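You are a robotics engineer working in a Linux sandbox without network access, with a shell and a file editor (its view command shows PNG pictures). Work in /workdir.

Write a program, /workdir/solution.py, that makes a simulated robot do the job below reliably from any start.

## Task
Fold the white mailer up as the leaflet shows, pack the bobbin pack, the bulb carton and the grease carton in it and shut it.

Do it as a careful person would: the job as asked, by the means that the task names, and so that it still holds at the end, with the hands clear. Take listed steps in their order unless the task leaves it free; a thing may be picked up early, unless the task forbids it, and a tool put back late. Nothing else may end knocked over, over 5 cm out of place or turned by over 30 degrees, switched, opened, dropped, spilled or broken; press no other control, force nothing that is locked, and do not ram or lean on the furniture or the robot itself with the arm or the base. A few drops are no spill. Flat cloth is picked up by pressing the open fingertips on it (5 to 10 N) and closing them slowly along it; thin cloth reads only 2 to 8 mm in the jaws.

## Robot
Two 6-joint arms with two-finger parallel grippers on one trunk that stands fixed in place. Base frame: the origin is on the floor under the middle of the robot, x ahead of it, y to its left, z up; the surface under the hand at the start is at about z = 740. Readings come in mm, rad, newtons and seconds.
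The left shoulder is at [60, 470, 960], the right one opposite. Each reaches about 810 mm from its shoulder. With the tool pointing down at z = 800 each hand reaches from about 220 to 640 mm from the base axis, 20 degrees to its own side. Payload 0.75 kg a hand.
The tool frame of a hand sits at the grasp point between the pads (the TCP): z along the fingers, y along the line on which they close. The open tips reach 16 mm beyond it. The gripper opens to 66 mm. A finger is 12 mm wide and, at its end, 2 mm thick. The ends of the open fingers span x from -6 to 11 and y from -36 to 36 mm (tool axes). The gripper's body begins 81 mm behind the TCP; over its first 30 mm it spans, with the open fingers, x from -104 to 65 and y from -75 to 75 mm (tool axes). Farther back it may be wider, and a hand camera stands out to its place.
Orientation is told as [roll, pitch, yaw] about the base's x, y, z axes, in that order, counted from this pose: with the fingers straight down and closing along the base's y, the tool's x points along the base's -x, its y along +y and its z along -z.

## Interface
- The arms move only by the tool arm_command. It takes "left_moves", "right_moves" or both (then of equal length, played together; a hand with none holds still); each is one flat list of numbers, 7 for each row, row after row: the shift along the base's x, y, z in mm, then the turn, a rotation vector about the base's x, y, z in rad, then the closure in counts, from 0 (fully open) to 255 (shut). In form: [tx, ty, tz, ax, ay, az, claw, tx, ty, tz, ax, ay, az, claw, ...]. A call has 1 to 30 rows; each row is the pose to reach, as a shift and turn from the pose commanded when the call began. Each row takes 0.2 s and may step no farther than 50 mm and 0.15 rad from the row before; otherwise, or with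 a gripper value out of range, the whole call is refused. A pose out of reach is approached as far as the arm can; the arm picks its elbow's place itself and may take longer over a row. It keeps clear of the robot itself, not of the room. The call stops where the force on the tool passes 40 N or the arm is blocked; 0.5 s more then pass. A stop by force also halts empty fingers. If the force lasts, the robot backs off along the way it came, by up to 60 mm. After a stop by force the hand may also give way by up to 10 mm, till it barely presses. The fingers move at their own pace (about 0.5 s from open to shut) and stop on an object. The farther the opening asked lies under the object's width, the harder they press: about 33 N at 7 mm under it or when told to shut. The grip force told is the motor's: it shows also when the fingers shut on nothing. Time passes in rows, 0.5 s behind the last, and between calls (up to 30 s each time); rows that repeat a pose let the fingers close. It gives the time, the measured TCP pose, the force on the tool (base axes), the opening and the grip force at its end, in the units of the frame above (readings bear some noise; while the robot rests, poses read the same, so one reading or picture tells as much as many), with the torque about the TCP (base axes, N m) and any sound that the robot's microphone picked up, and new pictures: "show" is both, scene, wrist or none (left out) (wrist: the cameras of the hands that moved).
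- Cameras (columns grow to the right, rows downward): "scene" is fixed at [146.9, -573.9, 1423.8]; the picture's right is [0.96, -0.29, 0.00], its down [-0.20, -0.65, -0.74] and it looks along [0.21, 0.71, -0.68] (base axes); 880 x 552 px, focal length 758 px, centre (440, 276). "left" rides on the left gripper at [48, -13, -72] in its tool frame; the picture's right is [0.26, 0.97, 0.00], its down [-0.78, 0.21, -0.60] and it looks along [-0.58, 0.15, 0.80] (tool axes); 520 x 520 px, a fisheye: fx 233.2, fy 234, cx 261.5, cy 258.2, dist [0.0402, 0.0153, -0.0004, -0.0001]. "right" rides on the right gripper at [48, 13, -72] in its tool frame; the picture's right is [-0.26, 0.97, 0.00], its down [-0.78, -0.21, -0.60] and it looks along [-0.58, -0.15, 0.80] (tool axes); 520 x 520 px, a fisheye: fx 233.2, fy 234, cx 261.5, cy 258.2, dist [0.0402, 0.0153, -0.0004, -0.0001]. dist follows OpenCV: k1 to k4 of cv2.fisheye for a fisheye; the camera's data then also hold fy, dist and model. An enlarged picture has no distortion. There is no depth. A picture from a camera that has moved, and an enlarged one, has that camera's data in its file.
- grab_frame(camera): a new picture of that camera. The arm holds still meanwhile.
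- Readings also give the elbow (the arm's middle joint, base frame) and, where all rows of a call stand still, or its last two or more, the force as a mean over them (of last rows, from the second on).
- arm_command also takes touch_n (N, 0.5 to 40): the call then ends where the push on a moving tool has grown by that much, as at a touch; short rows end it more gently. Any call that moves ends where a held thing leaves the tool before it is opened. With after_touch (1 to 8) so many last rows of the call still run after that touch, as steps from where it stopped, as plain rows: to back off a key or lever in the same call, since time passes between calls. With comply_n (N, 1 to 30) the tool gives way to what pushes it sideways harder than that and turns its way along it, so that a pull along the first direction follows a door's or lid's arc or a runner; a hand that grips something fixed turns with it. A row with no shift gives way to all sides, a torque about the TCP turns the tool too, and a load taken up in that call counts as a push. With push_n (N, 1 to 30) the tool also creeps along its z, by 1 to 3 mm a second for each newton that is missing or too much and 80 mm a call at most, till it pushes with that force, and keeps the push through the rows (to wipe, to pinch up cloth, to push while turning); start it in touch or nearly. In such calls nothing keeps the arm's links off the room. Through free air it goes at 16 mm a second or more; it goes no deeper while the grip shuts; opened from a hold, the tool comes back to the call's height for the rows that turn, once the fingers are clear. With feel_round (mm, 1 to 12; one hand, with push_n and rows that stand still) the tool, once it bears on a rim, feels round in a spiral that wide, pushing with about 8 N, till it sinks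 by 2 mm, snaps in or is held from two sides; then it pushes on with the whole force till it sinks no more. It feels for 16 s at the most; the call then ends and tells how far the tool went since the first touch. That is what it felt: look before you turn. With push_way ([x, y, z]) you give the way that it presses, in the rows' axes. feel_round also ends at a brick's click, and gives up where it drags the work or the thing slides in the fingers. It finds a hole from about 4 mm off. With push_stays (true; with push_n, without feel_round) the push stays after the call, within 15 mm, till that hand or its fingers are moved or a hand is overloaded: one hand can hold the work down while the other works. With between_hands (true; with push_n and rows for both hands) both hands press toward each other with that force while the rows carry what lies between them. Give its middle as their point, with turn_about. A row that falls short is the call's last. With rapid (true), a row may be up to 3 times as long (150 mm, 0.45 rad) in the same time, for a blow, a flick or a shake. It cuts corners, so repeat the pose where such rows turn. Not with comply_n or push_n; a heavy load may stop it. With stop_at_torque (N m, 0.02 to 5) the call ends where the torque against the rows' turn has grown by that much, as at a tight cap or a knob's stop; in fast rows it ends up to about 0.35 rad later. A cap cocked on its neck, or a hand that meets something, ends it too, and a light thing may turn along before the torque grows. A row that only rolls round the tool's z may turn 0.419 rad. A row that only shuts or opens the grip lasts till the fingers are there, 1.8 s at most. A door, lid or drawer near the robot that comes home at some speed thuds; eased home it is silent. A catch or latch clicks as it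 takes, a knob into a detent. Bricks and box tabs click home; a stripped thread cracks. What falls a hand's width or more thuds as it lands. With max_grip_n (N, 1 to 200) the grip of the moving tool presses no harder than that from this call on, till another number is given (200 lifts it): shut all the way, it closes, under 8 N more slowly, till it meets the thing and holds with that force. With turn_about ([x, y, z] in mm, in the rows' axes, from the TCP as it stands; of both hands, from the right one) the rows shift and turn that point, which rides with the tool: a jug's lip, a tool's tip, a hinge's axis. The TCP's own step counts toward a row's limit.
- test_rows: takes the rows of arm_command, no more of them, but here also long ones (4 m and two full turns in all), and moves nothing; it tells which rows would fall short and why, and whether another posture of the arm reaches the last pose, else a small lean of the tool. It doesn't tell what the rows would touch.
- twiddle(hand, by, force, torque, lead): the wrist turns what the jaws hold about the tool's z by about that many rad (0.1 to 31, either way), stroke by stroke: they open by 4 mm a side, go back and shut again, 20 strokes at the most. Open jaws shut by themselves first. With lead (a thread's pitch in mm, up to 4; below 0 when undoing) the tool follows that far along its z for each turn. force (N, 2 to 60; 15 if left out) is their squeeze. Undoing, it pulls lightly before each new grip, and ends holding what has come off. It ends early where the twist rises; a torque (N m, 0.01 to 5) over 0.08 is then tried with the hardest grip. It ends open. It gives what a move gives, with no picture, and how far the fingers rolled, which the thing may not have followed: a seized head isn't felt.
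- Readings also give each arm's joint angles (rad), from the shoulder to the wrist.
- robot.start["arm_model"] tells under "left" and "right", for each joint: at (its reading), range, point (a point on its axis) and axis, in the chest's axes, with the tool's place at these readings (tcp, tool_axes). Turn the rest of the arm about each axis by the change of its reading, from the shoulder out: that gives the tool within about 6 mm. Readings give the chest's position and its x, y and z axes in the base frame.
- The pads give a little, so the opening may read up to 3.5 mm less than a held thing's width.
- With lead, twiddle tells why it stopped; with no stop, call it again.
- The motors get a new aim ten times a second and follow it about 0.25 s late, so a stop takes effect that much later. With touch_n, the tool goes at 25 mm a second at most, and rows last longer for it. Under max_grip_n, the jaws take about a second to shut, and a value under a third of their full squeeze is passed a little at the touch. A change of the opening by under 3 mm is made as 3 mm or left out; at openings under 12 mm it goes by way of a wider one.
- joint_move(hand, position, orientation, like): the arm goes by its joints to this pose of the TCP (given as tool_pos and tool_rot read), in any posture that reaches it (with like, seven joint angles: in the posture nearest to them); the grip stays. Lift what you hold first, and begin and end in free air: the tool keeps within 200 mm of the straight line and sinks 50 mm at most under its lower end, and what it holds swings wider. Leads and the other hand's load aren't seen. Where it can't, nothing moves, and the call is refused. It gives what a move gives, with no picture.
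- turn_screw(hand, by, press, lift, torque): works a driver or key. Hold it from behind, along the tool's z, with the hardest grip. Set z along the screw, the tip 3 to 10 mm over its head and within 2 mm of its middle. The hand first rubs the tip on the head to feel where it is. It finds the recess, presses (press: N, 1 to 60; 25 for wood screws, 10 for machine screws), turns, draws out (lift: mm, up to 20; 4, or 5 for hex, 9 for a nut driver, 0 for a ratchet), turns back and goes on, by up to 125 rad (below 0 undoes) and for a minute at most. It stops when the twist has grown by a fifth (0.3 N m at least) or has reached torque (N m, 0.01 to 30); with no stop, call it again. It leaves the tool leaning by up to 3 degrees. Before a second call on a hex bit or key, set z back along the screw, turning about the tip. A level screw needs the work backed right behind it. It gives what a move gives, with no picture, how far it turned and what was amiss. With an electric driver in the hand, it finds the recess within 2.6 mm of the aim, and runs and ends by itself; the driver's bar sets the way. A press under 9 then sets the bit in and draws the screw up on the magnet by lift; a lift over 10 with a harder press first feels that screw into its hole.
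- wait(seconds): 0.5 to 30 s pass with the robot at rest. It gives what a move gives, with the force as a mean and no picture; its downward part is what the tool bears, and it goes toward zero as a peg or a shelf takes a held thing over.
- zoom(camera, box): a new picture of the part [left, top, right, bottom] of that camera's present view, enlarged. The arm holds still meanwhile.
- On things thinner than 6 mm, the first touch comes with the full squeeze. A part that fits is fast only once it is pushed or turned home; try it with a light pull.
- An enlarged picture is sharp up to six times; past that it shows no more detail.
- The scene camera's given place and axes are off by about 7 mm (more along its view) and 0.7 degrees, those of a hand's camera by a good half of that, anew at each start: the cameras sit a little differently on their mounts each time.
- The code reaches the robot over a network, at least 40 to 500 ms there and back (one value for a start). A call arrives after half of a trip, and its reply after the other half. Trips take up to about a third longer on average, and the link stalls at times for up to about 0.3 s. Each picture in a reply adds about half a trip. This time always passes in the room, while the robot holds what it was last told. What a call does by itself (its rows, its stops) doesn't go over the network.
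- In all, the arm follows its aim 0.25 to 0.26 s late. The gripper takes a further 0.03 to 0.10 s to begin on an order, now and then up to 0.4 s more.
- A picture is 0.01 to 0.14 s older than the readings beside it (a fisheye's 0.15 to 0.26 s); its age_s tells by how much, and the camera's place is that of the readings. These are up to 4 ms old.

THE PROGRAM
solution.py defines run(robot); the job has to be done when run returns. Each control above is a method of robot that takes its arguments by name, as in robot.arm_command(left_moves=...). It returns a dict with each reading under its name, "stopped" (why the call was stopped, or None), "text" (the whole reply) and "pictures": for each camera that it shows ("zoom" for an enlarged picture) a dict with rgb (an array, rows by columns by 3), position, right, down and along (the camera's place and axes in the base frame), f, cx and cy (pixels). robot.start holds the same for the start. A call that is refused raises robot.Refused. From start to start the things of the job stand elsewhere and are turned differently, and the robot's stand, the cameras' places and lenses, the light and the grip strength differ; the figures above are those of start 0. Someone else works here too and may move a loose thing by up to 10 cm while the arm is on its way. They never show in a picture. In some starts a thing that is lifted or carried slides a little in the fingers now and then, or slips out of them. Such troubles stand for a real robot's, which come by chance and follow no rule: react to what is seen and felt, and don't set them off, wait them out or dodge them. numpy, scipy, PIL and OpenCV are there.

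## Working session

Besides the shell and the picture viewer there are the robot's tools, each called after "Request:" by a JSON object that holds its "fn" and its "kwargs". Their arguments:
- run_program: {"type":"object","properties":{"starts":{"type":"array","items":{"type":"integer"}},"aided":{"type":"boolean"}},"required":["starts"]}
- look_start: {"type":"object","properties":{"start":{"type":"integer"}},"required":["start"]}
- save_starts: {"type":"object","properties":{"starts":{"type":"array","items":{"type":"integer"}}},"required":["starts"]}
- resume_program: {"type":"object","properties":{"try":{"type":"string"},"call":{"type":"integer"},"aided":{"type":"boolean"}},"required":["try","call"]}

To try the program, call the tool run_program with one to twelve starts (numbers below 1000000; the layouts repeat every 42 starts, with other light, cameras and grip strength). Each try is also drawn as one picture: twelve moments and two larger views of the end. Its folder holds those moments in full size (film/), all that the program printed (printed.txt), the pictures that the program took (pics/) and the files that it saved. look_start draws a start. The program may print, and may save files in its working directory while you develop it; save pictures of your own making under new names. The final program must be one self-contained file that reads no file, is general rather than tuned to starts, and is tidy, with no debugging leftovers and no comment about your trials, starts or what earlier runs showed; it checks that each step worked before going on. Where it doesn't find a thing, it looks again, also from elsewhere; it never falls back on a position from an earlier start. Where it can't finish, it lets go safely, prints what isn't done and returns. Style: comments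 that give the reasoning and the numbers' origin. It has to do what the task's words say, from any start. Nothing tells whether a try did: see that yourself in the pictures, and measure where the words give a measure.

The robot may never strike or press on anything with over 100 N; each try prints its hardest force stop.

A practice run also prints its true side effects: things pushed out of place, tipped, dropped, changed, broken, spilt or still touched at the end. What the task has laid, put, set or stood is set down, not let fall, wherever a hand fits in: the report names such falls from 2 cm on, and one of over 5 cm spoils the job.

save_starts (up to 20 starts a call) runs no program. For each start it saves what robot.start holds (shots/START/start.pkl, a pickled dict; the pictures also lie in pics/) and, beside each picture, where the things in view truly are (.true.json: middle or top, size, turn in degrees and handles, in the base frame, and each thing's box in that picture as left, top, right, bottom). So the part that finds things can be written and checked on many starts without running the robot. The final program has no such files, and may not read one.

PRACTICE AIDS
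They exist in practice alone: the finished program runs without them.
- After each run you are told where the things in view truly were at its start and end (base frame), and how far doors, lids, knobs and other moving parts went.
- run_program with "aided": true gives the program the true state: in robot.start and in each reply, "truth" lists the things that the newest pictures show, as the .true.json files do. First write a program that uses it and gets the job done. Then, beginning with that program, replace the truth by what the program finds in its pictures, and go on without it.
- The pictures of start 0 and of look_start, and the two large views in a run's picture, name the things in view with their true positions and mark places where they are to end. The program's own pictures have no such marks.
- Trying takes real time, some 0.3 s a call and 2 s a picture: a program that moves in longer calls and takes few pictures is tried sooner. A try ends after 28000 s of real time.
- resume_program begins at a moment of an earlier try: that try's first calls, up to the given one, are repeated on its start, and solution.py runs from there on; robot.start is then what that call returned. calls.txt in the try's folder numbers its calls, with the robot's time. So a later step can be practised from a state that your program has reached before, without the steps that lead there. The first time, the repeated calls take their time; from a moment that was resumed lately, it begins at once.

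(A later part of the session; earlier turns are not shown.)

```bash
cd /workdir && cat dev/job.py dev/steps.py dev/lid.py dev/e32.py
```

```text
def cs(t): return np.cos(np.radians(t))
def sn(t): return np.sin(np.radians(t))
def rad(t): return vec(0,cs(t),sn(t))
def hp(az,lean,cam=-1):
    d=vec(cs(az),sn(az),0); return pointing(-Z-np.tan(np.radians(lean))*d,cam*d)
class Job:
    def __init__(s,robot,fn):
        s.rig,s.d=load_rig(robot,fn); s.robot=robot; s.site=Site(*s.d['site']); s.keys=[]
    def see(s,h='left'):
        s.rig.look(h); t=true_site(s.rig.seen)
        if t is None: s.rig.look('scene'); t=true_site(s.rig.seen)
        s.site=t or s.site; true_folds(s.rig.seen)
    def rep(s,tag,w,side=0):
        W=s.rig.arms[w]; r=s.rig.reply; f=true_folds(r); t=true_site(r)
        print(' ',tag,s.site.local(W.pose()[0])+side*W.width/2,'g',W.width,r[w+'_grasp_force'],[round(f.get(k,0)) for k in s.keys],t and np.r_[s.site.local(t.origin)[:2],np.degrees(t.values[2]-s.site.values[2])].round(),(r['stopped'] or '')[:50])
    def go(s,h,*goals,**k): return s.rig.move(**{h:[s.site.goal(*g) for g in goals]},**k)
    def at(s,h): return s.site.local(s.rig.arms[h].pose()[0])
    def hold(s,h,x,y,R,F=22,up=70,gap=66,load=(0,0,0)):
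        p=s.at(h)
        s.go(h,([*p[:2],max(up,p[2])],R,gap),([x,y,up],R,gap),([x,y,12],R,gap))
        s.go(h,([x,y,3],R,gap),([x,y,3],R,gap,-F*Z),pace=4,touching=True)
        d=unit(np.cross(R[:,1],Z)); tilt=0; log=[]
        for _ in range(7 if gap>20 else 0):
            share=np.clip(vec(*s.rig.reply[h+'_torque'])@s.site.rot@d/max(s.rig.arms[h].force[2],5)/(gap/2000),-1,1); log.append(share)
            if abs(share)<.35: break
            tilt+=.7*share; s.go(h,([x,y,3],about(d,tilt)@R,gap,-F*Z),touching=True)
        R=about(d,tilt)@R; print('  hold',h,np.array(log),round(tilt,1),s.rig.arms[h].force)
        if np.any(load): s.go(h,([x,y,3],about(np.cross(Z,load),.14*np.linalg.norm(load))@R,gap,-F*Z),touching=True); print('  biased',vec(*s.rig.reply[h+'_torque'])@s.site.rot,s.rig.arms[h].force)
        return R
    def lift(s,w,o,out,r,cam,top=55,F=4.5,lean=9):
        R=pointing(-Z-np.tan(np.radians(lean))*out,cam); side=R[:,1]*np.sign(R[:,1]@out); W=s.rig.arms[w]
        G=lambda rad,a,g,f=(0,0,0),dz=0,claw=None:(o+rad*(cs(a)*out+sn(a)*Z)+dz*Z-side*g/2,R,g if claw is None else claw,vec(*f))
        s.go(w,G(r+6,0,66,dz=70),G(r+6,0,66,dz=14)); s.rig.settle(**{w:s.site.goal(*G(r+6,0,66,dz=9))})
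        zs=[]; z=lambda:(s.at(w)+side*W.width/2)[2]
        for dz in range(0,-19,-3):
            s.go(w,G(r+6,0,66,dz=dz),pace=3,touching=True); zs.append(z())
            if len(zs)>2 and zs[-3]-zs[-1]<1.2: break
        print('  stair',dz,np.array(zs))
        for _ in range(2): s.go(w,*[G(r+6,0,66,dz=dz,claw=0)]*2,touching=True,max_grip_n=F)
        s.rep('in',w,side); z0=zs[-1]; rr=r+2
        s.go(w,G(rr,0,66,dz=dz,claw=0),pace=1.2,touching=True)
        while z()<z0+4 and dz<16:
            dz+=1.5; rr=max(rr-.8,r-5); s.go(w,G(rr,0,66,dz=dz,claw=0),touching=True)
        s.rep('eased %.0f'%dz,w,side); a0=np.degrees(dz/r)+5
        s.go(w,*[G(r-5,a,66,claw=0) for a in np.linspace(a0,top,8)],pace=3,touching=True); s.rep('top',w,side)
        s.go(w,G(r-5,top,66,claw=66),G(r-5,top,66,claw=66),G(r+8,top-25,50),G(r+8,5,40),max_grip_n=200); s.rep('off',w,side)
        return G,side
    def unhold(s,h,up=25):
        W=s.rig.arms[h]; p,R=W.pose(); s.rig.move(**{h:[Goal(p+8*Z,R,W.gap),Goal(p+up*Z,R,W.gap)]},pace=8)
    def drag(s,h,x,y,R,to,F=20,up=70):
        R=s.hold(h,x,y,R,F=F,up=up); s.see(h); a=s.site.values; W=s.rig.arms[h]; p=s.at(h); p[2]=3
        path=[Site(*(a+t*(to-a))).goal(p,R,66,-F*Z) for t in np.linspace(0,1,7)]
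        drag=.4*F*unit(path[-1].tip-path[0].tip); path=[g._replace(push=g.push+drag) for g in path]
        s.rig.move(**{h:path},pace=8,touching=True); g=path[-1]
        for _ in range(4):
            miss=(path[-1].tip-W.pose()[0])*(1,1,0)
            if np.linalg.norm(miss)<3: break
            g=g._replace(tip=g.tip+.8*miss); s.rig.move(**{h:g},pace=8,touching=True)
        s.rig.move(**{h:Goal(W.pose()[0]*(1,1,0)+g.tip*(0,0,1),g.rot,66,-F*Z)},touching=True); s.unhold(h,up); s.see(h); k=vec(1,1,57.3); print('  drag from',a*k,'to',s.site.values*k,'miss',miss)
        if np.abs((s.site.values-to)*k/(7,10,4)).max()>1: s.drag(h,x,y,R,to,F,up)
    def press(s,w,g,z,side=0,most=16):
        for F in range(3,most,3):
            if s.at(w)[2]<z: break
            s.go(w,(*g[:3],-F*Z),touching=True); s.rep('F%d'%F,w)
    def level(s,h,x,y,R,F,up,want=0):
        """press both fingers down; end with the load shared or on the `want` side"""
        p=s.at(h); gap=66
        s.go(h,([*p[:2],max(up,p[2])],R,gap),([x,y,up],R,gap),([x,y,12],R,gap),max_grip_n=200)
        s.go(h,([x,y,2],R,gap),([x,y,2],R,gap,-F*Z),pace=4,touching=True)
        d=unit(np.cross(R[:,1],Z)); tilt=0; step=.8; last=0; log=[]
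        sense=np.sign(np.cross(want,Z)@d) if np.any(want) else 0
        for _ in range(8):
            share=np.clip(vec(*s.rig.reply[h+'_torque'])@s.site.rot@d/max(s.rig.arms[h].force[2],5)/(gap/2000),-1,1); log.append(share)
            if share*last<0: step/=2
            if abs(share)<.6 or (step<.5 and share*sense>0): break
            last=share; tilt+=step*np.sign(share); s.go(h,([x,y,2],about(d,tilt)@R,gap,-F*Z),touching=True)
        print('  level',h,np.array(log),round(tilt,1)); return about(d,tilt)@R
    def nip(s,w,o,out,r,cam,top=42,F=8,L=22,clear=5,sidelean=0,up=50):
        axis=np.cross(out,Z); R=about(axis,-2.6)@about(out,sidelean)@pointing(-Z,cam); c=o+(r+clear-33)*out
        R=s.level(w,c[0],c[1],R,L,up,want=-out); side=R[:,1]*np.sign(R[:,1]@out)
        inner=c+1.5*Z-33*side; g=66-clear
        s.go(w,*[(inner+side*g/2,R,0,-L*Z)]*4,touching=True,max_grip_n=F); s.rep('in',w,side)
        P=lambda a,claw,f:(inner+about(axis,a)@side*g/2,about(axis,a)@R,claw,-f*Z)
        s.go(w,*[P(a,0,L) for a in np.linspace(0,top,12)[1:]],pace=3,touching=True); s.rep('nip',w,side)
        s.go(w,P(top,66,L),P(top,66,L),P(top,66,0),touching=True,max_grip_n=200)
        p,R2,_,_=P(top,66,0); s.go(w,(p+8*Z+6*out,R2,66),(c+35*Z+12*out,R,66),pace=12); s.rep('off',w,side)
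def orient2(az,lean,cam): return pointing(-Z-np.tan(np.radians(lean))*vec(cs(az),sn(az),0),vec(cs(cam),sn(cam),0))
def pose(t,side=1):
    x,y,z,az,lean,cam=t[:6]; m=lambda a:a if side>0 else 180-a
    return vec(side*x,y,z),orient2(m(az),lean,m(cam)),(t[6] if len(t)>6 else 0)
def stroke(J,h,T,back,hold=8,marks=(),off=60,side=1,up=90):
    G=[pose(t,side) for t in T]; away=lambda g:(g[0]-off*g[1][:,2],g[1],g[2])
    p=J.at(h); a=away(G[0]); J.go(h,([*p[:2],max(p[2],up)],J.site.rot.T@J.rig.arms[h].pose()[1],G[0][2]),([*a[0][:2],max(a[0][2],up)],a[1],a[2]),a,G[0])
    k=1
    for m in (*marks,len(G)): J.go(h,*G[k:m],pace=6,touching=True); J.rep(m,h); k=m
    J.robot.wait(seconds=hold)
    J.go(h,*G[-2:back-1:-1],away(G[back]),pace=10); J.rep('free',h)
def sidepose(t,side):
    """(x,y,z) of the inner fingertip, gap, outward lean, lean to the lid, camera azimuth"""
    x,y,z,gap,lean,fwd,cam=t[:7]; R=pointing(-vec(side*np.tan(np.radians(lean)),np.tan(np.radians(fwd)),1),vec(side*cs(cam),sn(cam),0)); o=R[:,1]*np.sign(R[:,1]@X*side)
    return vec(side*x,y,z)+o*gap/2,R,(t[7] if len(t)>7 else gap)
def backB(J):
    J.keys=[('wing',-1),'back','lid',('back ear',1),('outer',1)]
    J.unhold('right',15); J.go('left',([-20,-70,110],leaning(0,-9,X),0),([-200,-30,130],leaning(-10,0,X),0),([-230,60,130],leaning(-20,10,-Y),0))
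    J.drag('right',125,3,hp(5,31,-1),vec(318,115,-np.pi/2),up=15); J.hold('right',150,0,hp(5,31,-1),up=15,F=30); J.see()
    T=np.array([(45,-65,52,42,238),(62,-65,47,33,240),(75,-50,38,25,255),(85,0,30,20,260),(95,25,30,24,255),(110,25,24,40,250),(125,20,20,50,250),(160,5,18,72,265)],float)
    def B(th,off=0,F=0):
        x,lam,el,roll=[np.interp(th,T[:,0],T[:,k]) for k in (1,2,3,4)]
        b=-sn(lam)*X+cs(lam)*rad(el)
        return vec(x,54,1.5)+np.interp(th,(45,80,130,160),(45,55,52,46))*rad(th)+4*rad(th-90)+off*vec(-1,.2,.35),pointing(-b,X)@about(Z,roll),0,F*rad(th+100)
    J.go('left',([-200,130,110],B(45)[1],0),B(36,90),B(36))
    J.go('left',*[B(t) for t in np.linspace(40,130,16)],pace=8,touching=True); J.rep('130','left')
    J.go('left',*[B(t) for t in np.linspace(120,72,6)],pace=15); J.see()
    J.go('left',*[B(t,F=np.interp(t,(110,150),(0,10))) for t in np.linspace(72,150,14)],pace=8,touching=True); J.rep('150','left')
    for F in (13,16):
        if KNOWN['back']<144: J.go('left',B(150,F=F),touching=True); J.rep(F,'left')
    J.robot.wait(seconds=20); J.rep('held','left')
    J.go('left',*[B(t) for t in np.linspace(140,80,10)],pace=15); J.go('left',B(78,60),(vec(-200,130,120),B(85)[1],0)); J.rep('free','left')
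def dragB(J):
    J.go('left',([-200,0,150],leaning(-15,-10,X),66))
    J.drag('right',122,0,hp(5,31,-1),vec(380,110,-np.pi/2),up=40)
def front(J):
    J.keys=['front',('front ear',1),('outer',1),'back']
    J.go('right',([190,0,70],hp(5,30,-1),66)); J.see()
    o=vec(35,-54,0); J.nip('left',vec(24,-54,0),-Y,52,X)
    if true_folds(J.rig.reply)['front']<10: raise Unfinished('no lift')
    J.see(); J.hold('right',127,3,hp(5,31,-1),up=30,F=28,load=4*Y); J.see()
    def S(d,z,lean):
        R=leaning(-(lean-9)*2,-lean,X); side=R[:,1]*np.sign(R[:,1]@-Y); return o-d*Y+z*Z-side*15,R,30
    side=-Y; P=[(48,6,9),(37,19,9),(25,30,9),(13,36,10),(1,41,11),(-12,41,12),(-22,37,13),(-30,30,14),(-36,20,14)]
    J.go('left',S(62,35,9),S(62,8,9))
    for a,b in((0,9),): J.go('left',*[S(*p) for p in P[a:b]],pace=6,touching=True); J.rep(b,'left',side)
    J.robot.wait(seconds=15); J.rep('held','left',side)
    J.go('left',*[S(d,z+3,l) for d,z,l in P[:2:-1]],S(22,75,10),pace=10); J.rep('free','left',side)
def orient(az,lean,roll): return hp(az,lean,-1)@about(Z,roll)
def stroke1(J,h,T,back,hold=8,marks=(),off=60):
    G=[(vec(*t[:3]),orient(*t[3:6]),t[6] if len(t)>6 else 0) for t in T]
    away=lambda g:(g[0]-off*g[1][:,2],g[1],g[2])
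    p=J.at(h); a=away(G[0]); J.go(h,([*p[:2],max(p[2],90)],J.site.rot.T@J.rig.arms[h].pose()[1],G[0][2]),([*a[0][:2],max(a[0][2],90)],a[1],a[2]),a,G[0])
    k=1
    for m in (*marks,len(G)): J.go(h,*G[k:m],pace=6,touching=True); J.rep(m,h); k=m
    J.robot.wait(seconds=hold)
    J.go(h,*G[-2:back-1:-1],away(G[back]),pace=10); J.rep('free',h)
def earsL(J):
    J.keys=['front','back',('back ear',-1),('front ear',-1)]
    J.unhold('right',15); J.drag('right',125,0,hp(5,31,-1),vec(372,110,-np.pi/2),up=15); J.hold('right',127,0,hp(5,31,-1),up=15,F=26); J.go('left',([-200,60,110],orient(180,40,150),0)); J.see()
    stroke1(J,'left',[(-114,86,10,180,40,150),(-116,73,10,180,40,150),(-117,49,14,195,40,150),(-103,29,18,195,40,150),(-83,21,20,195,50,120),(-68,23,20,195,50,120),(-54,31,19,205,50,120)],3,marks=())
    J.see()
    stroke1(J,'left',[(-114,-82,11,200,40,75),(-114,-68,11,200,40,75),(-112,-43,13,200,40,75),(-101,-28,15,200,40,75),(-85,-21,17,195,40,75),(-70,-22,17,195,40,75),(-55,-30,17,195,40,75)],3,marks=())
BACK=[(119,84,11,13,38,-20),(121,67,12,13,38,-20),(120,46,14,6,38,-16),(106,26,19,-1,40,-12),(86,19,21,-7,44,-16),(66,22,21,-11,50,-24),(52,30,19,-14,54,-30)]
FRONT=[(106,-53,13,-60,8,30,30),(106,-46,13,-60,8,30,30),(100,-30,16,-45,8,45,30),(85,-19,18,-30,9,60,30),(68,-18,19,-15,10,75,30),(54,-23,19,0,12,88,30),(39,-31,19,20,16,92,30)]
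def earsR(J):
    J.keys=['front','back',('back ear',1),('front ear',1),('wing',1)]
    J.unhold('right',30); J.go('right',([170,0,90],hp(5,31,-1),66)); J.see(); J.hold('left',-125,0,hp(175,28,-1),up=60,F=25); J.see('right')
    stroke(J,'right',BACK,3,marks=()); J.see('right')
    stroke(J,'right',FRONT,3); J.see('right'); J.rig.look('scene')
def handle(side,gap=0,push=(0,0,0),roll=0,up=0,off=0):
    p=vec(-side*32,-57,39); R=pointing(-vec(-side*.7,-.03,1),side*X); p=p-off*R[:,2]
    c=vec(-side*83,0,0); T=about(Y,-side*roll)
    return c+T@(p-c)+up*Z,T@R,gap,vec(*push)
def grab(J,side):
    o=HANDS[side<0]; p=J.at(o); a=handle(side,30,off=45)
    J.go(o,([*p[:2],max(p[2],100)],J.site.rot.T@J.rig.arms[o].pose()[1],30),([*a[0][:2],100],a[1],30),a,max_grip_n=200)
    J.go(o,handle(side,30),pace=10); J.rig.settle(**{o:J.site.goal(*handle(side,30))})
    J.go(o,handle(side),handle(side),handle(side),touching=True); J.rep('pinch',o)
def letgo(J,side):
    o=HANDS[side<0]; J.go(o,handle(side),touching=True); J.go(o,handle(side,30),handle(side,30),handle(side,30,off=45),pace=12)
SIDE=[(208,-15,32,0,46,6,0),(175,-15,38,0,46,6,0),(152,-15,52,0,42,6,10),(135,-18,64,0,33,4,35),(110,-20,72,58,22,0,70),(82,-20,70,58,15,-3,90),(66,-20,60,58,14,-6,90),(44,-20,53,45,12,-10,90),(46,-20,42,42,9,-11,90),(52,-20,26,35,4,-11,90),(57,-20,12,30,0,-11,90)]
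def heard(J): return J.rig.reply.get('heard')
def sidewall(J,side,to=None):
    w=HANDS[side>0]; o=HANDS[side<0]; J.keys=['front','back',('outer',side),('top',side),('inner',side),('wing',side)]
    G=[sidepose(t,side) for t in SIDE]; p=J.at(w)
    J.go(w,([*p[:2],130],J.site.rot.T@J.rig.arms[w].pose()[1],0),([side*235,-15,130],G[0][1],0))
    J.go(o,handle(side,up=8),pace=8,touching=True)
    if to is not None: J.site=Site(*to); J.go(o,handle(side,up=8),pace=15,touching=True)
    J.go(o,handle(side,up=12,roll=12),pace=8,touching=True)
    J.go(w,([side*225,-15,60],G[0][1],0),G[0]); J.go(w,G[1],pace=5,touching=True); J.rep(1,w)
    J.rig.move(**{w:[J.site.goal(*G[2])]*2,o:[J.site.goal(*handle(side,up=2)),J.site.goal(*handle(side,push=-12*Z))]},pace=5,touching=True); J.rep(2,w)
    J.go(w,*G[3:6],pace=6,touching=True); J.see(w); ok=J.go(w,*G[6:],pace=6,touching=True); J.rig.look(w); assert ok; true_folds(J.rig.seen); J.rep('in',w,-side*X)
    g=sidepose((75,-20,16,10,0,-11,90),side)
    for _ in range(3):
        ok=J.go(w,*[(g[0],g[1],0)]*6,touching=True,max_grip_n=12); J.rep('sq',w)
        if ok: break
    for F in (10,20,30): J.go(w,(g[0],g[1],0,-F*Z),touching=True); J.rep(F,w); print(heard(J))
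    J.go(w,(g[0],g[1],0),touching=True); J.go(w,(g[0],g[1],30),(g[0],g[1],30),(g[0]-60*g[1][:,2],g[1],30),pace=10,max_grip_n=200); J.rep('free',w)
    R=pointing(-Z,vec(side*cs(50),sn(50),0)); P=lambda z,F=0:(vec(side*77,-18,z),R,0,-F*Z)
    J.go(w,P(75)); J.see(w); J.go(w,P(64)); J.rig.settle(**{w:J.site.goal(*P(64))})
    for F in (15,30): J.go(w,P(57,F),touching=True); J.rep(F,w); print(heard(J))
    J.go(w,P(57),P(90)); J.rep('free',w)
def sideR(J):
    J.unhold('left',30); J.go('right',([150,0,110],hp(5,31,1),0)); grab(J,1); sidewall(J,1); letgo(J,1)
def sideL(J):
    J.go('left',([-150,-40,110],handle(1)[1],30)); J.see(); grab(J,-1); J.go('right',handle(-1,push=-15*Z),touching=True); J.keys=['back','lid',('wing',-1)]
    R=hp(180,30,1); J.go('left',([-150,-20,130],R,0),([-95,5,115],R,0)); J.go('left',([-100,60,115],R,0),([-100,125,100],R,0),pace=8,touching=True); J.rep('push','left'); J.robot.wait(seconds=5)
    J.go('left',([-100,50,115],R,0),([-150,20,130],R,0)); J.rep('back','left'); J.go('right',handle(-1),touching=True); sidewall(J,-1,vec(385,60,np.radians(-85))); letgo(J,-1)
def crest(side,gap=0,fold=0,push=0,off=0):
    """pinch on the flap by the hand of `side`"""
    R=pointing(-vec(side*sn(68),0,cs(68)),Z); p=vec(side*42,54,187)-off*R[:,2]; c=vec(0,54,159); T=about(X,fold)
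    return c+T@(p-c),T@R,gap,-push*Z
def wingpose(side,a,off=0):
    r=np.interp(a,(0,70),(26,33)); az=np.interp(a,(0,120),(32,0)); b=vec(side*cs(az)*cs(25),sn(az)*cs(25),sn(25)); d=vec(side*cs(a),-sn(a),0); n=vec(side*sn(a),cs(a),0)
    R=pointing(-b,Z); p=vec(side*72.3,54,107)+r*d+1.5*n; gap=min(46,55.5-p[1]+np.interp(a,(100,135),(12,0))) if a>60 else 46
    return p+gap/2*R[:,1]*np.sign(R[1,1])+off*b,R,gap,-n*np.interp(a,(-10,10,110,140),(0,4,4,0))*(off==0)
def sweep(J,h,G,chunk=2,pace=6,most=14,tell=False):
    bias=np.zeros(3)
    for k in range(0,len(G),chunk):
        J.go(h,*[(g[0]+bias,*g[1:]) for g in G[k:k+chunk]],pace=pace,touching=True); miss=G[k:k+chunk][-1][0]-J.at(h)
        bias+=.7*miss; bias*=min(1,most/np.linalg.norm(bias))
        if tell: J.rep(f'{k} {miss} {bias}',h)
def backstop(off=0):
    R=orient2(141,57,272); return vec(-28,59+off,42+off),R,0
def onflap(th,ph,l=30,off=0):
    a=90+th+ph; p=vec(-15,54,54.5)+104.5*rad(90+th)+l*rad(a)+(3+off)*rad(a-90); u=np.interp(th+ph,(60,170),(0,1))
    return p,leaning(45*(1-u)-5*u,-38*u,vec(cs(-90+u*90),sn(-90+u*90),0)),0
def cur(J,h): return J.site.rot.T@J.rig.arms[h].pose()[1]
def carry(J):
    J.go('right',([60,-60,130],handle(-1)[1],30)); J.see('right'); grab(J,-1)
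    J.go('right',handle(-1,up=3),touching=True); J.site=Site(385,35,np.radians(-85)); J.go('right',handle(-1,up=3),pace=10,touching=True); letgo(J,-1); J.go('right',([150,-50,150],cur(J,'right'),30))
def take(J,side):
    h=HANDS[side>0]; J.go(h,crest(side,36,off=100),crest(side,36,off=45),max_grip_n=200); J.go(h,crest(side,36),pace=10); J.rig.settle(**{h:J.site.goal(*crest(side,36))})
    J.go(h,*[crest(side)]*4,touching=True); J.go(h,crest(side,push=6),touching=True); J.rep('crest',h)
def leave(J,side,fold=0):
    h=HANDS[side>0]; J.go(h,crest(side,fold=fold),touching=True); J.go(h,*[crest(side,36,fold)]*2,crest(side,36,fold,off=60),crest(side,36,fold,off=110),pace=12)
def foldwing(J,side,top=152):
    w=HANDS[side>0]; J.keys=['back','lid','flap',('wing',side)]
    J.go(w,wingpose(side,-35,off=110),wingpose(side,-35,off=50),wingpose(side,-35)); J.see(w)
    sweep(J,w,[wingpose(side,t) for t in np.linspace(-20,top,18)],chunk=3,tell=True)
    J.robot.wait(seconds=15); J.rep('held',w)
    J.go(w,*[wingpose(side,t)[:3] for t in np.linspace(top,75,7)],wingpose(side,75,off=100),pace=10); J.rep('free',w)
def wings(J):
    take(J,-1); foldwing(J,1); take(J,1); leave(J,-1); J.see('right'); foldwing(J,-1)
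def prefold(J):
    J.keys=['back','lid','flap',('wing',-1),('wing',1)]
    J.go('left',([-190,110,110],backstop()[1],0),backstop(35),backstop(6)); J.go('left',backstop(),pace=5); J.rig.settle(left=J.site.goal(*backstop()))
    J.go('right',*[crest(1,fold=a) for a in np.linspace(0,88,9)],pace=6,touching=True); J.rep('fold','right'); J.robot.wait(seconds=10)
    J.go('right',*[crest(1,fold=a) for a in np.linspace(88,48,5)],pace=6,touching=True); J.rep('back','right'); leave(J,1,48); J.rep('free','right')
def shut(J):
    J.keys=['front','back','lid','flap',('wing',-1),('wing',1)]; ph=KNOWN['flap']
    g=onflap(0,ph,off=25); J.go('right',([110,54,240],g[1],0),(g[0]+20*Z,g[1],0),g)
    P=[(0,ph),(15,ph+4),(30,ph+6),(45,ph+8),(57,ph+10),(57,80),(57,100),(58,113),(68,110),(75,104)]
    sweep(J,'right',[onflap(*(vec(*a)+t*(vec(*b)-a)),l=27) for a,b in zip([P[0]]+P,P) for t in(.33,.67,1)],chunk=3,pace=5,tell=True)
    J.go('right',onflap(75,104,l=27,off=20),pace=8); J.rep('off','right'); J.see('right')
def run(robot): stages(robot,'/workdir/dev/carry.pkl',wings,prefold,shut)
```

```bash
cd /workdir && ls runs | tail -8 && for f in e33 e34 e35 e29 e30 e31 e13 e5; do echo "--- $f"; cat dev/$f.py; done; cat tmp/lib.py tmp/clear.py tmp/opt.py tmp/s22.py
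```

```text
069_start39
070_start39
071_start3
071_start39
072_start39
073_start39
074_start39
075_start39
--- e33
def cur(J,h): return J.site.rot.T@J.rig.arms[h].pose()[1]
def carry(J):
    J.go('right',([60,-60,130],handle(-1)[1],30)); J.see('right'); grab(J,-1)
    J.go('right',handle(-1,up=3),touching=True); J.site=Site(385,35,np.radians(-85)); J.go('right',handle(-1,up=3),pace=10,touching=True); letgo(J,-1); J.go('right',([150,-50,150],cur(J,'right'),30))
def take(J,side):
    h=HANDS[side>0]; J.go(h,crest(side,36,off=100),crest(side,36,off=45),max_grip_n=200); J.go(h,crest(side,36),pace=10); J.rig.settle(**{h:J.site.goal(*crest(side,36))})
    J.go(h,*[crest(side)]*4,touching=True); J.go(h,crest(side,push=6),touching=True); J.rep('crest',h)
def leave(J,side,fold=0):
    h=HANDS[side>0]; J.go(h,crest(side,fold=fold),touching=True); J.go(h,*[crest(side,36,fold)]*2,crest(side,36,fold,off=60),crest(side,36,fold,off=110),pace=12)
def foldwing(J,side,top=162):
    w=HANDS[side>0]; J.keys=['back','lid','flap',('wing',side)]
    J.go(w,wingpose(side,-35,off=110),wingpose(side,-35,off=50),wingpose(side,-35)); J.see(w)
    for a,b in((-30,45),(45,100),(100,top)): J.go(w,*[wingpose(side,t) for t in np.linspace(a,b,7)],pace=6,touching=True); J.rep(b,w)
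    J.robot.wait(seconds=15); J.rep('held',w)
    J.go(w,*[wingpose(side,t) for t in np.linspace(top,70,7)],wingpose(side,70,off=100),pace=10); J.rep('free',w)
def wings(J):
    take(J,-1); foldwing(J,1); take(J,1); leave(J,-1); J.see('right'); foldwing(J,-1)
def prefold(J):
    J.keys=['back','lid','flap',('wing',-1),('wing',1)]
    J.go('left',([-190,110,110],backstop()[1],0),backstop(35),backstop(6)); J.go('left',backstop(),pace=5); J.rig.settle(left=J.site.goal(*backstop()))
    J.go('right',*[crest(1,fold=a) for a in np.linspace(0,88,9)],pace=6,touching=True); J.rep('fold','right'); J.robot.wait(seconds=10)
    J.go('right',*[crest(1,fold=a) for a in np.linspace(88,48,5)],pace=6,touching=True); J.rep('back','right'); leave(J,1,48); J.rep('free','right')
def shut(J):
    J.keys=['front','back','lid','flap',('wing',-1),('wing',1)]; ph=KNOWN['flap']
    g=onflap(0,ph,off=25); J.go('right',([110,54,240],g[1],0),(g[0]+20*Z,g[1],0),g)
    P=[(0,ph),(15,ph+4),(30,ph+6),(45,ph+8),(57,ph+10),(57,80),(57,100),(58,113),(68,110),(75,104)]
    for a,b in zip([P[0]]+P,P):
        J.go('right',*[onflap(*(vec(*a)+t*(vec(*b)-a))) for t in(.33,.67,1)],pace=5,touching=True); J.rep(np.round(b),'right')
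        if heard(J): print(heard(J))
    J.go('right',onflap(75,104,off=20),pace=8); J.rep('off','right'); J.see('right')

def test(J):
    take(J,-1); side=1; w='right'; J.keys=['back','lid','flap',('wing',side)]; W=J.rig.arms[w]
    J.go(w,wingpose(side,-35,off=110),wingpose(side,-35,off=50),wingpose(side,-35)); J.see(w); J.rep('a',w); print(W.force,J.rig.arms['left'].force)
    for a,b in((-30,15),(15,45),(45,75),(75,110),(110,160)):
        J.go(w,*[wingpose(side,t) for t in np.linspace(a,b,4)],pace=6,touching=True); J.rep(b,w); print(wingpose(side,b)[0],W.force,J.rig.arms['left'].force,((W.aim-W.q)*1000).round()); J.see(w)
    J.robot.zoom(camera='right',box=[130,60,390,320])
def run(robot): stages(robot,'/workdir/dev/carry.pkl',test)
--- e34
def run(robot):
    rig=Rig(robot); rng=np.random.default_rng(1); L=[]
    site=Site(385,35,np.radians(-88))
    poses={'right':[(vec(150,-20,170),leaning(0,-17,Y),0),wingpose(1,20,off=150),(vec(200,0,130),hp(5,31,-1),0),(vec(20,-30,150),leaning(10,-17,Y),0)],
           'left':[(vec(-150,-20,170),leaning(0,-17,Y),0),wingpose(-1,20,off=150),(vec(-200,0,130),hp(175,31,-1),0),(vec(-60,40,150),leaning(-10,-9,X),0)]}
    rig.move(left=site.goal(*poses['left'][0]),right=site.goal(*poses['right'][0]))
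    for h in HANDS:
        A=rig.arms[h]
        for p,R,g in poses[h]:
            rig.move(**{h:site.goal(p,R,g)})
            for k in range(22):
                d=unit(rng.normal(size=3))*rng.choice([6,15,30]); R2=turn(rng.normal(size=3)*.06)@R
                q0=A.q.copy(); o0=A.order.copy(); goal=site.goal(p+d,R2,g); plan=rig.plan({h:[goal]},8); rows=A.rows(plan[h]); rig.note(robot.arm_command(**{h+'_moves':rows}))
                L.append((h,q0,o0,A.aim.copy(),A.order.copy(),A.q.copy(),A.load(A.q),torques(rig,h)[0],A.pose()[0]-goal.tip))
                if k%2: A.take_stock(q0)
        rig.move(**{h:site.goal(*poses[h][0])})
    pickle.dump(L,open('fric.pkl','wb'))
--- e35
def seatL(J,side=-1):
    w=HANDS[side>0]; J.keys=['front','back',('outer',side),('top',side),('inner',side)]
    R=pointing(-Z,vec(side*cs(50),sn(50),0)); P=lambda z,F=0:(vec(side*77,-18,z),R,0,-F*Z)
    J.go(w,P(75)); J.see(w); J.go(w,P(64)); J.rig.settle(**{w:J.site.goal(*P(64))})
    J.go(w,P(57,30),touching=True); J.rep(30,w); J.go(w,P(57),P(90),([-150,-30,130],R,0),([-230,-30,130],R,30))
    J.go('right',handle(-1,up=5),touching=True); J.site=Site(385,70,np.radians(-62)); J.go('right',handle(-1,up=5),pace=12,touching=True); letgo(J,-1)
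def pack(J):
    h='right'; W=J.rig.arms[h]; J.rig.look('scene'); T={t['name'].split()[0]:t for t in J.rig.seen['truth'] if 'carton' in t['name'] or 'pack' in t['name']}
    T={**{'bobbin':dict(centre=[511,-94,748],yaw=-104,size=[48,70,17]),'bulb':dict(centre=[424,-128,753],yaw=169,size=[26,62,26]),'grease':dict(centre=[324,-195,750],yaw=-52,size=[28,80,20])},**T}
    p,R=W.pose(); J.rig.move(right=Goal(vec(*p[:2],TABLE+130),R,66))
    for n,x,tilt,z in (('bobbin',1,0,7),('grease',-44,15,9),('bulb',45,-15,13)):
        t=T[n]; w=t['size'][0]; u=vec(-sn(t['yaw']),cs(t['yaw']),0); c=vec(*t['centre'][:2],TABLE+z); best=None
        for s in(1,-1):
            R=pointing(-Z+s*u*np.tan(np.radians(17)),s*u)
            try: q=W.angles(c,R); W.angles(c+110*Z,R)
            except Unfinished: continue
            k=min(abs(q[4]),.6)+min(3.05-abs(q[5]),.5)+.01*s*u[0]
            if best is None or k>best[0]: best=k,R,q
        _,R,q=best; g=min(66,w+24)
        J.rig.move(right=[Goal(c+110*Z,R,g),Goal(c+25*Z,R,g)],max_grip_n=20); J.rig.move(right=Goal(c,R,g),pace=10); J.rig.settle(right=Goal(c,R,g))
        J.rig.move(right=[Goal(c,R,0)]*5); print(n,np.round(q,1),W.width,W.pose()[0]-c)
        Rp=about(Y,tilt)@leaning(0,-17,Y); P=lambda dz,gap=0:(vec(x,4,3+z+dz+abs(sn(tilt))*w/2)+np.sign(x)*X*(-.12*dz if tilt else 0),Rp,gap)
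        J.rig.move(right=[Goal(c+110*Z,R,0)]); J.go(h,(vec(x,-25,115),Rp,0),P(65)); J.see(h); J.go(h,P(60),P(25),pace=15); J.rig.settle(right=J.site.goal(*P(25))); 
        for dz in (18,12,6,1): J.go(h,P(dz),pace=8,touching=True); J.rep('down',h); print(W.force,(W.aim-W.q)*1000,[(J.site.local(vec(*t['centre'])),t['tilt']) for t in J.rig.reply['truth'] if t['name'].startswith('bobbin')])
        print(J.rig.reply['text'][:900]); J.rig.look('right'); J.rig.look('scene'); return
        J.go(h,*[P(1,w+5)]*3); J.go(h,P(50,w+5),(vec(x*.8,-25,115),Rp,w+5),pace=15); J.see(h); t=true(J.rig.seen,T[n]['name']) if 'name' in T[n] else None
        print('  ',[(t['name'][:4],J.site.local(vec(*t['centre'])),round(t['yaw']-np.degrees(J.site.values[2])),t['tilt']) for t in J.rig.seen['truth'] if ('carton' in t['name'] or 'pack' in t['name']) and abs(J.site.local(vec(*t['centre']))[0])<80])
def run(robot): stages(robot,'/workdir/dev/seatL.pkl',pack)
--- e29
def roll(J,side,to=None):
    w=HANDS[side>0]; o=HANDS[side<0]; J.keys=['front','back',('outer',side),('top',side),('inner',side),('wing',side)]
    G=[sidepose(t,side) for t in SIDE]; p=J.at(w)
    J.go(w,([*p[:2],130],J.site.rot.T@J.rig.arms[w].pose()[1],0),([side*235,-15,130],G[0][1],0))
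    J.go(o,handle(side,up=8),pace=8,touching=True)
    if to is not None: J.site=Site(*to); J.go(o,handle(side,up=8),pace=15,touching=True)
    J.go(o,handle(side,up=12,roll=12),pace=8,touching=True)
    J.go(w,([side*225,-15,60],G[0][1],0),G[0]); J.go(w,G[1],pace=5,touching=True); J.rep(1,w)
    J.rig.move(**{w:[J.site.goal(*G[2])]*2,o:[J.site.goal(*handle(side,up=2)),J.site.goal(*handle(side,push=-12*Z))]},pace=5,touching=True); J.rep(2,w)
    J.go(w,*G[3:6],pace=6,touching=True); J.see(w)
    for g in G[6:]: J.go(w,g,pace=6,touching=True); J.rep('in',w,-side*X)
def rollL(J):
    J.go('left',([-150,-40,110],handle(1)[1],30)); J.see(); grab(J,-1); J.go('right',handle(-1,push=-15*Z),touching=True); J.keys=['back','lid',('wing',-1)]
    R=hp(180,30,1); J.go('left',([-150,-20,130],R,0),([-95,5,115],R,0)); J.go('left',([-100,60,115],R,0),([-100,125,100],R,0),pace=8,touching=True); J.robot.wait(seconds=5)
    J.go('left',([-100,50,115],R,0),([-150,20,130],R,0)); J.go('right',handle(-1),touching=True); roll(J,-1,vec(385,60,np.radians(-85)))
def squeeze(J,side=-1):
    w=HANDS[side>0]; o=HANDS[side<0]; J.keys=['front','back',('outer',side),('top',side),('inner',side),('wing',side)]
    for z in (12,12,15,18,21,24,27):
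        g=sidepose((75,-20,z,10,0,-11,90),side)
        J.go(w,*[(g[0],g[1],0)]*3,touching=True,max_grip_n=15); J.rep('sq%d'%z,w); print(heard(J),J.rig.arms[w].force,J.rig.arms[o].force)
    J.go(w,(g[0],g[1],30),(g[0],g[1],30),(g[0]-60*g[1][:,2],g[1],30),pace=10,max_grip_n=200); J.rep('free',w)
def run(robot): stages(robot,'/workdir/dev/let.pkl',rollL,squeeze)
--- e30
def squeeze(J,side=-1):
    w=HANDS[side>0]; o=HANDS[side<0]; J.keys=['front','back',('outer',side),('top',side),('inner',side)]; W=J.rig.arms[w]
    def tell(t): J.rep(t,w); print('     ',[true(J.rig.reply,'white mailer '+TN[k]) and true(J.rig.reply,'white mailer '+TN[k])['now'] for k in J.keys[3:]],heard(J),W.force)
    for z in (12,16,19,22,25):
        g=sidepose((75,-20,z,10,0,-11,90),side)
        J.go(w,*[(g[0],g[1],0)]*4,touching=True,max_grip_n=15); tell('sq%d'%z)
        if W.width<11: break
    p=J.at(w); g=(p,g[1])
    for F,N in ((5,15),(15,15),(25,15),(15,8),(10,4),(8,2)): J.go(w,*[(g[0],g[1],0,-F*Z)]*4,touching=True,max_grip_n=N); tell((F,N))
    J.go(w,(g[0],g[1],0),touching=True)
    J.go(w,(g[0],g[1],30),(g[0],g[1],30),(g[0]-60*g[1][:,2],g[1],30),pace=10,max_grip_n=200); tell('free')
def run(robot): stages(robot,'/workdir/dev/rollL.pkl',squeeze)
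--- e31
def seatL(J,side=-1):
    w=HANDS[side>0]; J.keys=['front','back',('outer',side),('top',side),('inner',side)]
    R=pointing(-Z,vec(side*cs(50),sn(50),0)); P=lambda z,F=0:(vec(side*77,-18,z),R,0,-F*Z)
    J.go(w,P(75)); J.see(w); J.go(w,P(64)); J.rig.settle(**{w:J.site.goal(*P(64))})
    J.go(w,P(57,30),touching=True); J.rep(30,w); J.go(w,P(57),P(90),([-150,-30,130],R,0),([-230,-30,130],R,30))
    J.go('right',handle(-1,up=5),touching=True); J.site=Site(385,70,np.radians(-62)); J.go('right',handle(-1,up=5),pace=12,touching=True); letgo(J,-1)
def pack(J):
    h='right'; W=J.rig.arms[h]; J.rig.look('scene'); T={t['name'].split()[0]:t for t in J.rig.seen['truth'] if 'carton' in t['name'] or 'pack' in t['name']}
    T={**{'bobbin':dict(centre=[511,-94,748],yaw=-104,size=[48,70,17]),'bulb':dict(centre=[424,-128,753],yaw=169,size=[26,62,26]),'grease':dict(centre=[324,-195,750],yaw=-52,size=[28,80,20])},**T}
    p,R=W.pose(); J.rig.move(right=Goal(vec(*p[:2],TABLE+130),R,66))
    for n,x,tilt,z in (('bobbin',1,0,7),('grease',-44,15,9),('bulb',45,-15,13)):
        t=T[n]; w=t['size'][0]; u=vec(-sn(t['yaw']),cs(t['yaw']),0); c=vec(*t['centre'][:2],TABLE+z); best=None
        for s in(1,-1):
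            R=pointing(-Z+s*u*np.tan(np.radians(17)),s*u)
            try: q=W.angles(c,R); W.angles(c+110*Z,R)
            except Unfinished: continue
            k=min(abs(q[4]),.6)+min(3.05-abs(q[5]),.5)+.01*s*u[0]
            if best is None or k>best[0]: best=k,R,q
        _,R,q=best; g=min(66,w+24)
        J.rig.move(right=[Goal(c+110*Z,R,g),Goal(c+25*Z,R,g)],max_grip_n=20); J.rig.move(right=Goal(c,R,g),pace=10); J.rig.settle(right=Goal(c,R,g))
        J.rig.move(right=[Goal(c,R,0)]*5); print(n,np.round(q,1),W.width,W.pose()[0]-c)
        Rp=about(Y,tilt)@leaning(0,-17,Y); P=lambda dz,gap=0:(vec(x,4,3+z+dz+abs(sn(tilt))*w/2)+np.sign(x)*X*(-.12*dz if tilt else 0),Rp,gap)
        J.rig.move(right=[Goal(c+110*Z,R,0)]); J.go(h,(vec(x,-25,115),Rp,0),P(65)); J.see(h); J.go(h,P(60),P(25),pace=15); J.rig.settle(right=J.site.goal(*P(25))); J.go(h,P(1),pace=8); J.rep('down',h)
        J.go(h,*[P(1,w+5)]*3); J.go(h,P(50,w+5),(vec(x*.8,-25,115),Rp,w+5),pace=15); J.see(h); t=true(J.rig.seen,T[n]['name']) if 'name' in T[n] else None
        print('  ',[(t['name'][:4],J.site.local(vec(*t['centre'])),round(t['yaw']-np.degrees(J.site.values[2])),t['tilt']) for t in J.rig.seen['truth'] if ('carton' in t['name'] or 'pack' in t['name']) and abs(J.site.local(vec(*t['centre']))[0])<80])
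def run(robot): stages(robot,'/workdir/dev/squeeze.pkl',seatL,pack)
--- e13
def rad(t): return vec(0,np.cos(np.radians(t)),np.sin(np.radians(t)))
def backA(J):
    J.keys=[('wing',-1),'back','lid']
    p0=J.at('right'); J.go('right',(p0+12*Z,leaning(32,0,-X),66),pace=6); J.hold('right',45,-15,30,up=25,back=-12,gap=0); print(J.rig.arms['right'].force)
    def A(th,gap=0):
        el=np.interp(th,(0,45,80,100,112),(90,125,135,138,140)); return folded('lid',(-72.3,168,18),{'back':th}),pointing(-rad(el),rad(el+90)),gap
    for t0,t1 in ((0,40),(40,75),(75,96)):
        J.go('left',*[A(t) for t in np.linspace(t0,t1,6)],pace=12,touching=True,max_grip_n=18); J.rep(t1,'left')
    J.robot.wait(seconds=15)
    p,R,_=A(96); J.go('left',(p,R,40),(p,R,40),(p-40*R[:,2],R,40),max_grip_n=200); J.rep('free','left')
    J.go('left',([-200,20,150],leaning(-20,0,-Y),0))
    p0=J.at('right'); J.go('right',(p0+12*Z,leaning(30,-12,-X),0),pace=6)
def backB(J):
    J.keys=[('wing',-1),'back','lid',('back ear',-1)]
    J.hold('right',125,-15,30,up=25,F=25); print(J.rig.arms['right'].force); J.see()
    def B(th,off=0):
        lam=np.interp(th,(60,90,130,172),(35,30,20,15)); el=np.interp(th,(60,90,130,172),(33,40,65,80))
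        b=-np.sin(np.radians(lam))*X+np.cos(np.radians(lam))*rad(el)
        return vec(np.interp(th,(80,105),(-60,10)),54,1.5)+43*rad(th)+4*rad(th-90)+off*b,pointing(-b,X)@about(Z,250),0
    J.go('left',([-200,160,110],B(50)[1],0),B(42,70),B(42))
    for t0,t1 in ((45,80),(80,105),(105,130),(130,176)):
        J.go('left',*[B(t) for t in np.linspace(t0,t1,6)],pace=8,touching=True); J.rep(t1,'left')
    J.rig.look('scene')
    J.go('left',*[B(t) for t in np.linspace(170,85,10)],pace=15); J.go('left',(vec(-200,130,120),B(85)[1],0)); J.rep('free','left')
def run(robot): stages(robot,'/workdir/dev/wing.pkl',backA,backB)
--- e5
def run(robot):
    rig=Rig(robot); site=true_site(robot.start); M=[]
    park={'left':(vec(300,380,950),pointing(-Z,-X),66),'right':(vec(300,-330,950),pointing(-Z,-X),66)}
    for name,s in(('left',1),('right',-1)):
        o=HANDS[1-HANDS.index(name)]; rig.move(**{o:park[o]})
        for (dx,dy,z),lean,roll in [((0,90,120),(0,0),0),((-20,110,90),(.35,0),50),((30,110,90),(-.35,0.0),110),((0,60,80),(0,.2),60),((30,130,90),(-.2,-.3),-30),((0,120,110),(.3,-.25),-70)]:
            p=vec(site.origin[0]+dx,s*dy+site.origin[1]-(40 if s<0 else 60),TABLE+z)
            g=(p,pointing(vec(lean[0],-s*(lean[1]+(.2 if s<0 else 0)),-1),about(Z,-s*roll)@-X),66)
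            rig.move(**{name:g}); v=rig.look(name); m=match_blank(v,site)
            print(name,rig.arms[name].pose()[0]-p,rig.arms[name].q,m and len(m[1]))
            if m: M.append((0,m))
    (site,),rms=calibrate(rig.arms,[site],M)
    print(site.values,np.degrees(site.values[2]),rms)
    for a in rig.arms.values(): print(np.degrees(a.offsets),a.mount[:3],np.degrees(a.mount[3:]))
    rig.move(right=(site.world([200,0,120]),pointing(-Z,-X),0))
    rig.move(left=(site.world([-40,0,80]),pointing(-Z,-X),0))
    rig.look('left');rig.look('right')
    save_state(rig,'st.pkl',site=site.values)
    pickle.dump([(m[0].arm.name,m[0].q,m[0].picture,m[1:]) for _,m in M],open('views.pkl','wb'))
import sys,glob,json,pickle
sys.path.insert(0,'/workdir/tmp')
src=''.join(open(f).read() for f in sorted(glob.glob('/workdir/dev/p[0-9]_*.py')))+open('/workdir/dev/dbg.py').read()
exec(compile(src,'lib','exec'))
from mosaic import mosaic
from cam import load as loadpic
class Fake:
    def __init__(s,n): s.start=pickle.load(open(f'/workdir/shots/{n}/start.pkl','rb'))
def dots(im,uv,col,sc=1,r=1):
    for u in uv:
        if np.isfinite(u).all() and np.abs(u).max()<5000: cv2.circle(im,(int((u[0]+.5)*sc*16-8),int((u[1]+.5)*sc*16-8)),r*16,col,-1,cv2.LINE_AA,4)
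def big(v,sc=3): return cv2.resize(v.picture['rgb'][:,:,::-1],None,fx=sc,fy=sc,interpolation=cv2.INTER_CUBIC)
def cs(t): return np.cos(np.radians(t))
def sn(t): return np.sin(np.radians(t))
def rad(t): return vec(0,cs(t),sn(t))
def hp(az,lean,cam=-1):
    d=vec(cs(az),sn(az),0); return pointing(-Z-np.tan(np.radians(lean))*d,cam*d)
import itertools
from lib import *
from scipy.spatial import cKDTree
def boxpts(lo,hi,st=6):
    ax=[np.linspace(l,h,max(2,int((h-l)/st)+1)) for l,h in zip(lo,hi)]
    G=np.stack(np.meshgrid(*ax,indexing='ij'),-1); m=np.zeros(G.shape[:3],bool); m[[0,-1]]=1; m[:,[0,-1]]=1; m[:,:,[0,-1]]=1
    return G[m]
def finger():
    P=[]
    for b in np.arange(0,93,3.):
        x0=-5.2-.37*b if b<=70 else (-31 if b<76 else -21); x1=5.2+.16*b if b<54 else (25 if b<76 else 15)
        y0=.09*min(b,75); y1=min(1.5+.43*b,26)
        for x in np.linspace(x0,x1,max(2,int((x1-x0)/6)+1)): P+=[(x,y0,-b),(x,y1,-b)]
        for y in np.linspace(y0,y1,int((y1-y0)/6)+2)[1:-1]: P+=[(x0,y,-b),(x1,y,-b)]
    return np.array(P)
F=finger()
BODY={'rail':boxpts((-40,-78,-120),(25,78,-90),8),'eye':boxpts((25,-25,-112),(65,25,-88),8),'d405':boxpts((-118,-27,-160),(-60,27,-110),9),
      'brk':boxpts((-60,-20,-150),(-30,20,-122),10),'motor':boxpts((-32,-34,-240),(32,34,-120),12)}
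def hand(gap):
    parts={'f+':F+(0,gap/2,0),'f-':F*(1,-1,1)-(0,gap/2,0),**BODY}
    return np.vstack(list(parts.values())),np.concatenate([[k]*len(v) for k,v in parts.items()])
_H={}
def handpts(g):
    k=round(g[2]); 
    if k not in _H: _H[k]=hand(k)
    P,L=_H[k]; return P@g[1].T+g[0],L,-P[:,2]
def poly_dist(p,poly):
    a=np.array(poly,float); b=np.roll(a,-1,0); d=b-a; r=p[:,None]-a; t=np.clip((r*d).sum(2)/np.maximum((d*d).sum(1),1e-9),0,1)
    dist=np.sqrt(((r-t[...,None]*d)**2).sum(2).min(1))
    cr=((a[:,1]>p[:,1:2])!=(b[:,1]>p[:,1:2]))&(r[...,0]<d[:,0]*r[...,1]/np.where(d[:,1]==0,1e-9,d[:,1]))
    return np.where(cr.sum(1)%2,0,dist)
def panel_dist(P,name,folds):
    R,t=panel_frame(name,folds); p=(P-t)@R; o=np.array(PANELS[name][3]); dz=np.maximum(np.abs(p[:,2]-1.5)-1.5,0)
    out=np.full(len(P),60.); m=(dz<60)&(p[:,:2]>o.min(0)-60).all(1)&(p[:,:2]<o.max(0)+60).all(1)
    if m.any(): out[m]=np.hypot(poly_dist(p[m,:2],o),dz[m])
    return out
def joints(name,site,g):
    """analytic reach, q4,q5,q6"""
    tip,R=site.goal(*g)[:2]; w=tip-R@TIP-200*R[:,2]; sh=vec(60,470 if name=='left' else -470,960); d=w-sh; D=np.linalg.norm(d)
    h=unit(vec(d[0],d[1],0)); el=np.arctan2(d[2],np.hypot(*d[:2])); c=np.clip((D*D+300**2-305.9**2)/(2*D*300),-1,1); e=el-np.arccos(c)
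    f=h*np.cos(e)+Z*np.sin(e); y=np.cross(Z,h); x=np.cross(y,f); M=np.c_[x,y,f].T@R
    q5=np.arccos(np.clip(M[2,2],-1,1)); q4=np.arctan2(M[1,2],M[0,2]); q6=np.arctan2(M[2,1],-M[2,0])
    return D,q4,q5,q6,w,w-300*f
def report(name,site,g,folds,other=None,skip=(),near=14,cartons=True):
    P,L,b=handpts(g); out=[]
    need=np.clip(.13*b-1,0,14)
    for n in PANELS:
        if n in skip: m=(L!='f+')&(L!='f-')
        else: m=b>near
        d=panel_dist(P[m],n,folds); k=(d-need[m]).argmin(); out.append((d[k]-need[m][k],f"{L[m][k]}@{b[m][k]:.0f}-{n}:{d[k]:.0f}"))
    m=b>60; z=P[m,2]-(np.where(P[m,0]>205,28,0) if cartons else 0); k=z.argmin(); out.append((z[k]-10,f"{L[m][k]}-table:{z[k]:.0f}"))
    W=site.world(P); d=np.hypot(np.maximum(W[:,0]-181,0),np.maximum(W[:,2]-838,0))+np.minimum(0,np.maximum(W[:,0]-181,W[:,2]-838)); k=d.argmin(); out.append((d[k]-14,f"{L[k]}-slab:{d[k]:.0f}"))
    D,q4,q5,q6,w,e=joints(name,site,g)
    out.append(((585-D)/2,f"reach:{D:.0f}")); out.append((min(q5-.4,2.05-q5)*60,f"q5:{q5:.2f}")); out.append(((2.85-abs(q6))*60,f"q6:{q6:.2f}")); out.append(((2.3-abs(q4))*60,f"q4:{q4:.2f}"))
    if other is not None:
        d=cKDTree(handpts(other)[0]).query(P[::2])[0].min(); out.append(((d-40)/2,f"other:{d:.0f}"))
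    out.sort(key=lambda t:t[0]); return out
def show(tag,*a,**k):
    o=report(*a,**k); print(tag,f"{o[0][0]:.0f}",' | '.join(s for v,s in o[:4] if v<12).replace("'",""))
if __name__=='__main__':
    st=Fake(39).start; site=Site(320,115,-np.pi/2)
    for n in HANDS:
        a=Arm(n,st); g=(vec(10,20,30),leaning(20,-10,unit(vec(1,-1,0))),20); print(a.angles(*site.goal(*g)[:2],a.q).round(2).tolist(),np.round(joints(n,site,g)[:4],2).tolist())
from dp import *
import time
def orient2(az,lean,cam):
    """hand's body leans toward az by lean; its camera faces the compass direction cam"""
    return pointing(-Z-np.tan(np.radians(lean))*vec(cs(az),sn(az),0),vec(cs(cam),sn(cam),0))
def climb(f,x,sig,secs,seed=0):
    rng=np.random.default_rng(seed); x=np.array(x,float); best=f(x); t=time.time(); k=0
    while time.time()-t<secs:
        y=x+sig*rng.normal(size=len(x))*(rng.random(len(x))<.5)*rng.choice([.3,1]); v=f(y); k+=1
        if v>best: x,best=y,v
    return x,best,k
def soft(m): return -3*np.log(np.mean(np.exp(-np.minimum(m,14)/3)))
def pose(t,side=1):
    x,y,z,az,lean,cam=t[:6]; m=lambda a:a if side>0 else 180-a
    return vec(side*x,y,z),orient2(m(az),lean,m(cam)),(t[6] if len(t)>6 else 0)
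def check(tag,h,sites,T,folds,side=1,n=4,**k):
    """T rows; folds(u) for u in 0..len(T)-1"""
    T=np.array(T,float); out=[]
    for i in range(len(T)-1):
        worst=None
        for u in i+np.arange(n+1)/n:
            t=[np.interp(u,range(len(T)),c) for c in T.T]
            for site in sites:
                o=report(h,site,pose(t,side),folds(u),**k)
                if worst is None or o[0][0]<worst[0][0]: worst=o
        out.append(f"{worst[0][0]:.0f} {worst[0][1]}".replace("'",""))
    print(tag,' | '.join(out))
from opt import *
exec(open('/workdir/dev/lid.py').read())
f={'front':89,'back':89}
for s_ in(-1,1):
    for k in('front ear','back ear','outer','top','inner'): f[k,s_]=90
for site in(Site(385,35,np.radians(-85)),):
    print(site.values)
    for side in(1,-1):
        w,o=HANDS[side>0],HANDS[side<0]; H=crest(-side,3)
        show(f'crest {o} {np.round(joints(o,site,H)[:4],1)}',o,site,H,f,skip=['flap'],cartons=False)
        for a in(-10,40,90,130,155): g=wingpose(side,a)[:3]; show(f' wing {a} {np.round(joints(w,site,g)[:4],1)}',w,site,g,{**f,('wing',side):max(a,0)},other=H,cartons=False)
    F2={**f,('wing',1):93,('wing',-1):93}; B=backstop(); show(f'stop {np.round(joints("left",site,B)[:4],1)}','left',site,B,F2,cartons=False)
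    for a in(30,60,75,90): g=crest(1,3,a); show(f' fold {a} {np.round(joints("right",site,g)[:4],1)}','right',site,g,{**F2,'flap':a},other=B,skip=['flap'],cartons=False)
    for th,ph in((0,50),(30,55),(58,58),(58,85),(59,112),(75,104)): g=onflap(th,ph); show(f' shut {th} {ph} {np.round(joints("right",site,g)[:4],1)}','right',site,g,{**F2,'flap':ph,'lid':th},other=B,cartons=False)
```

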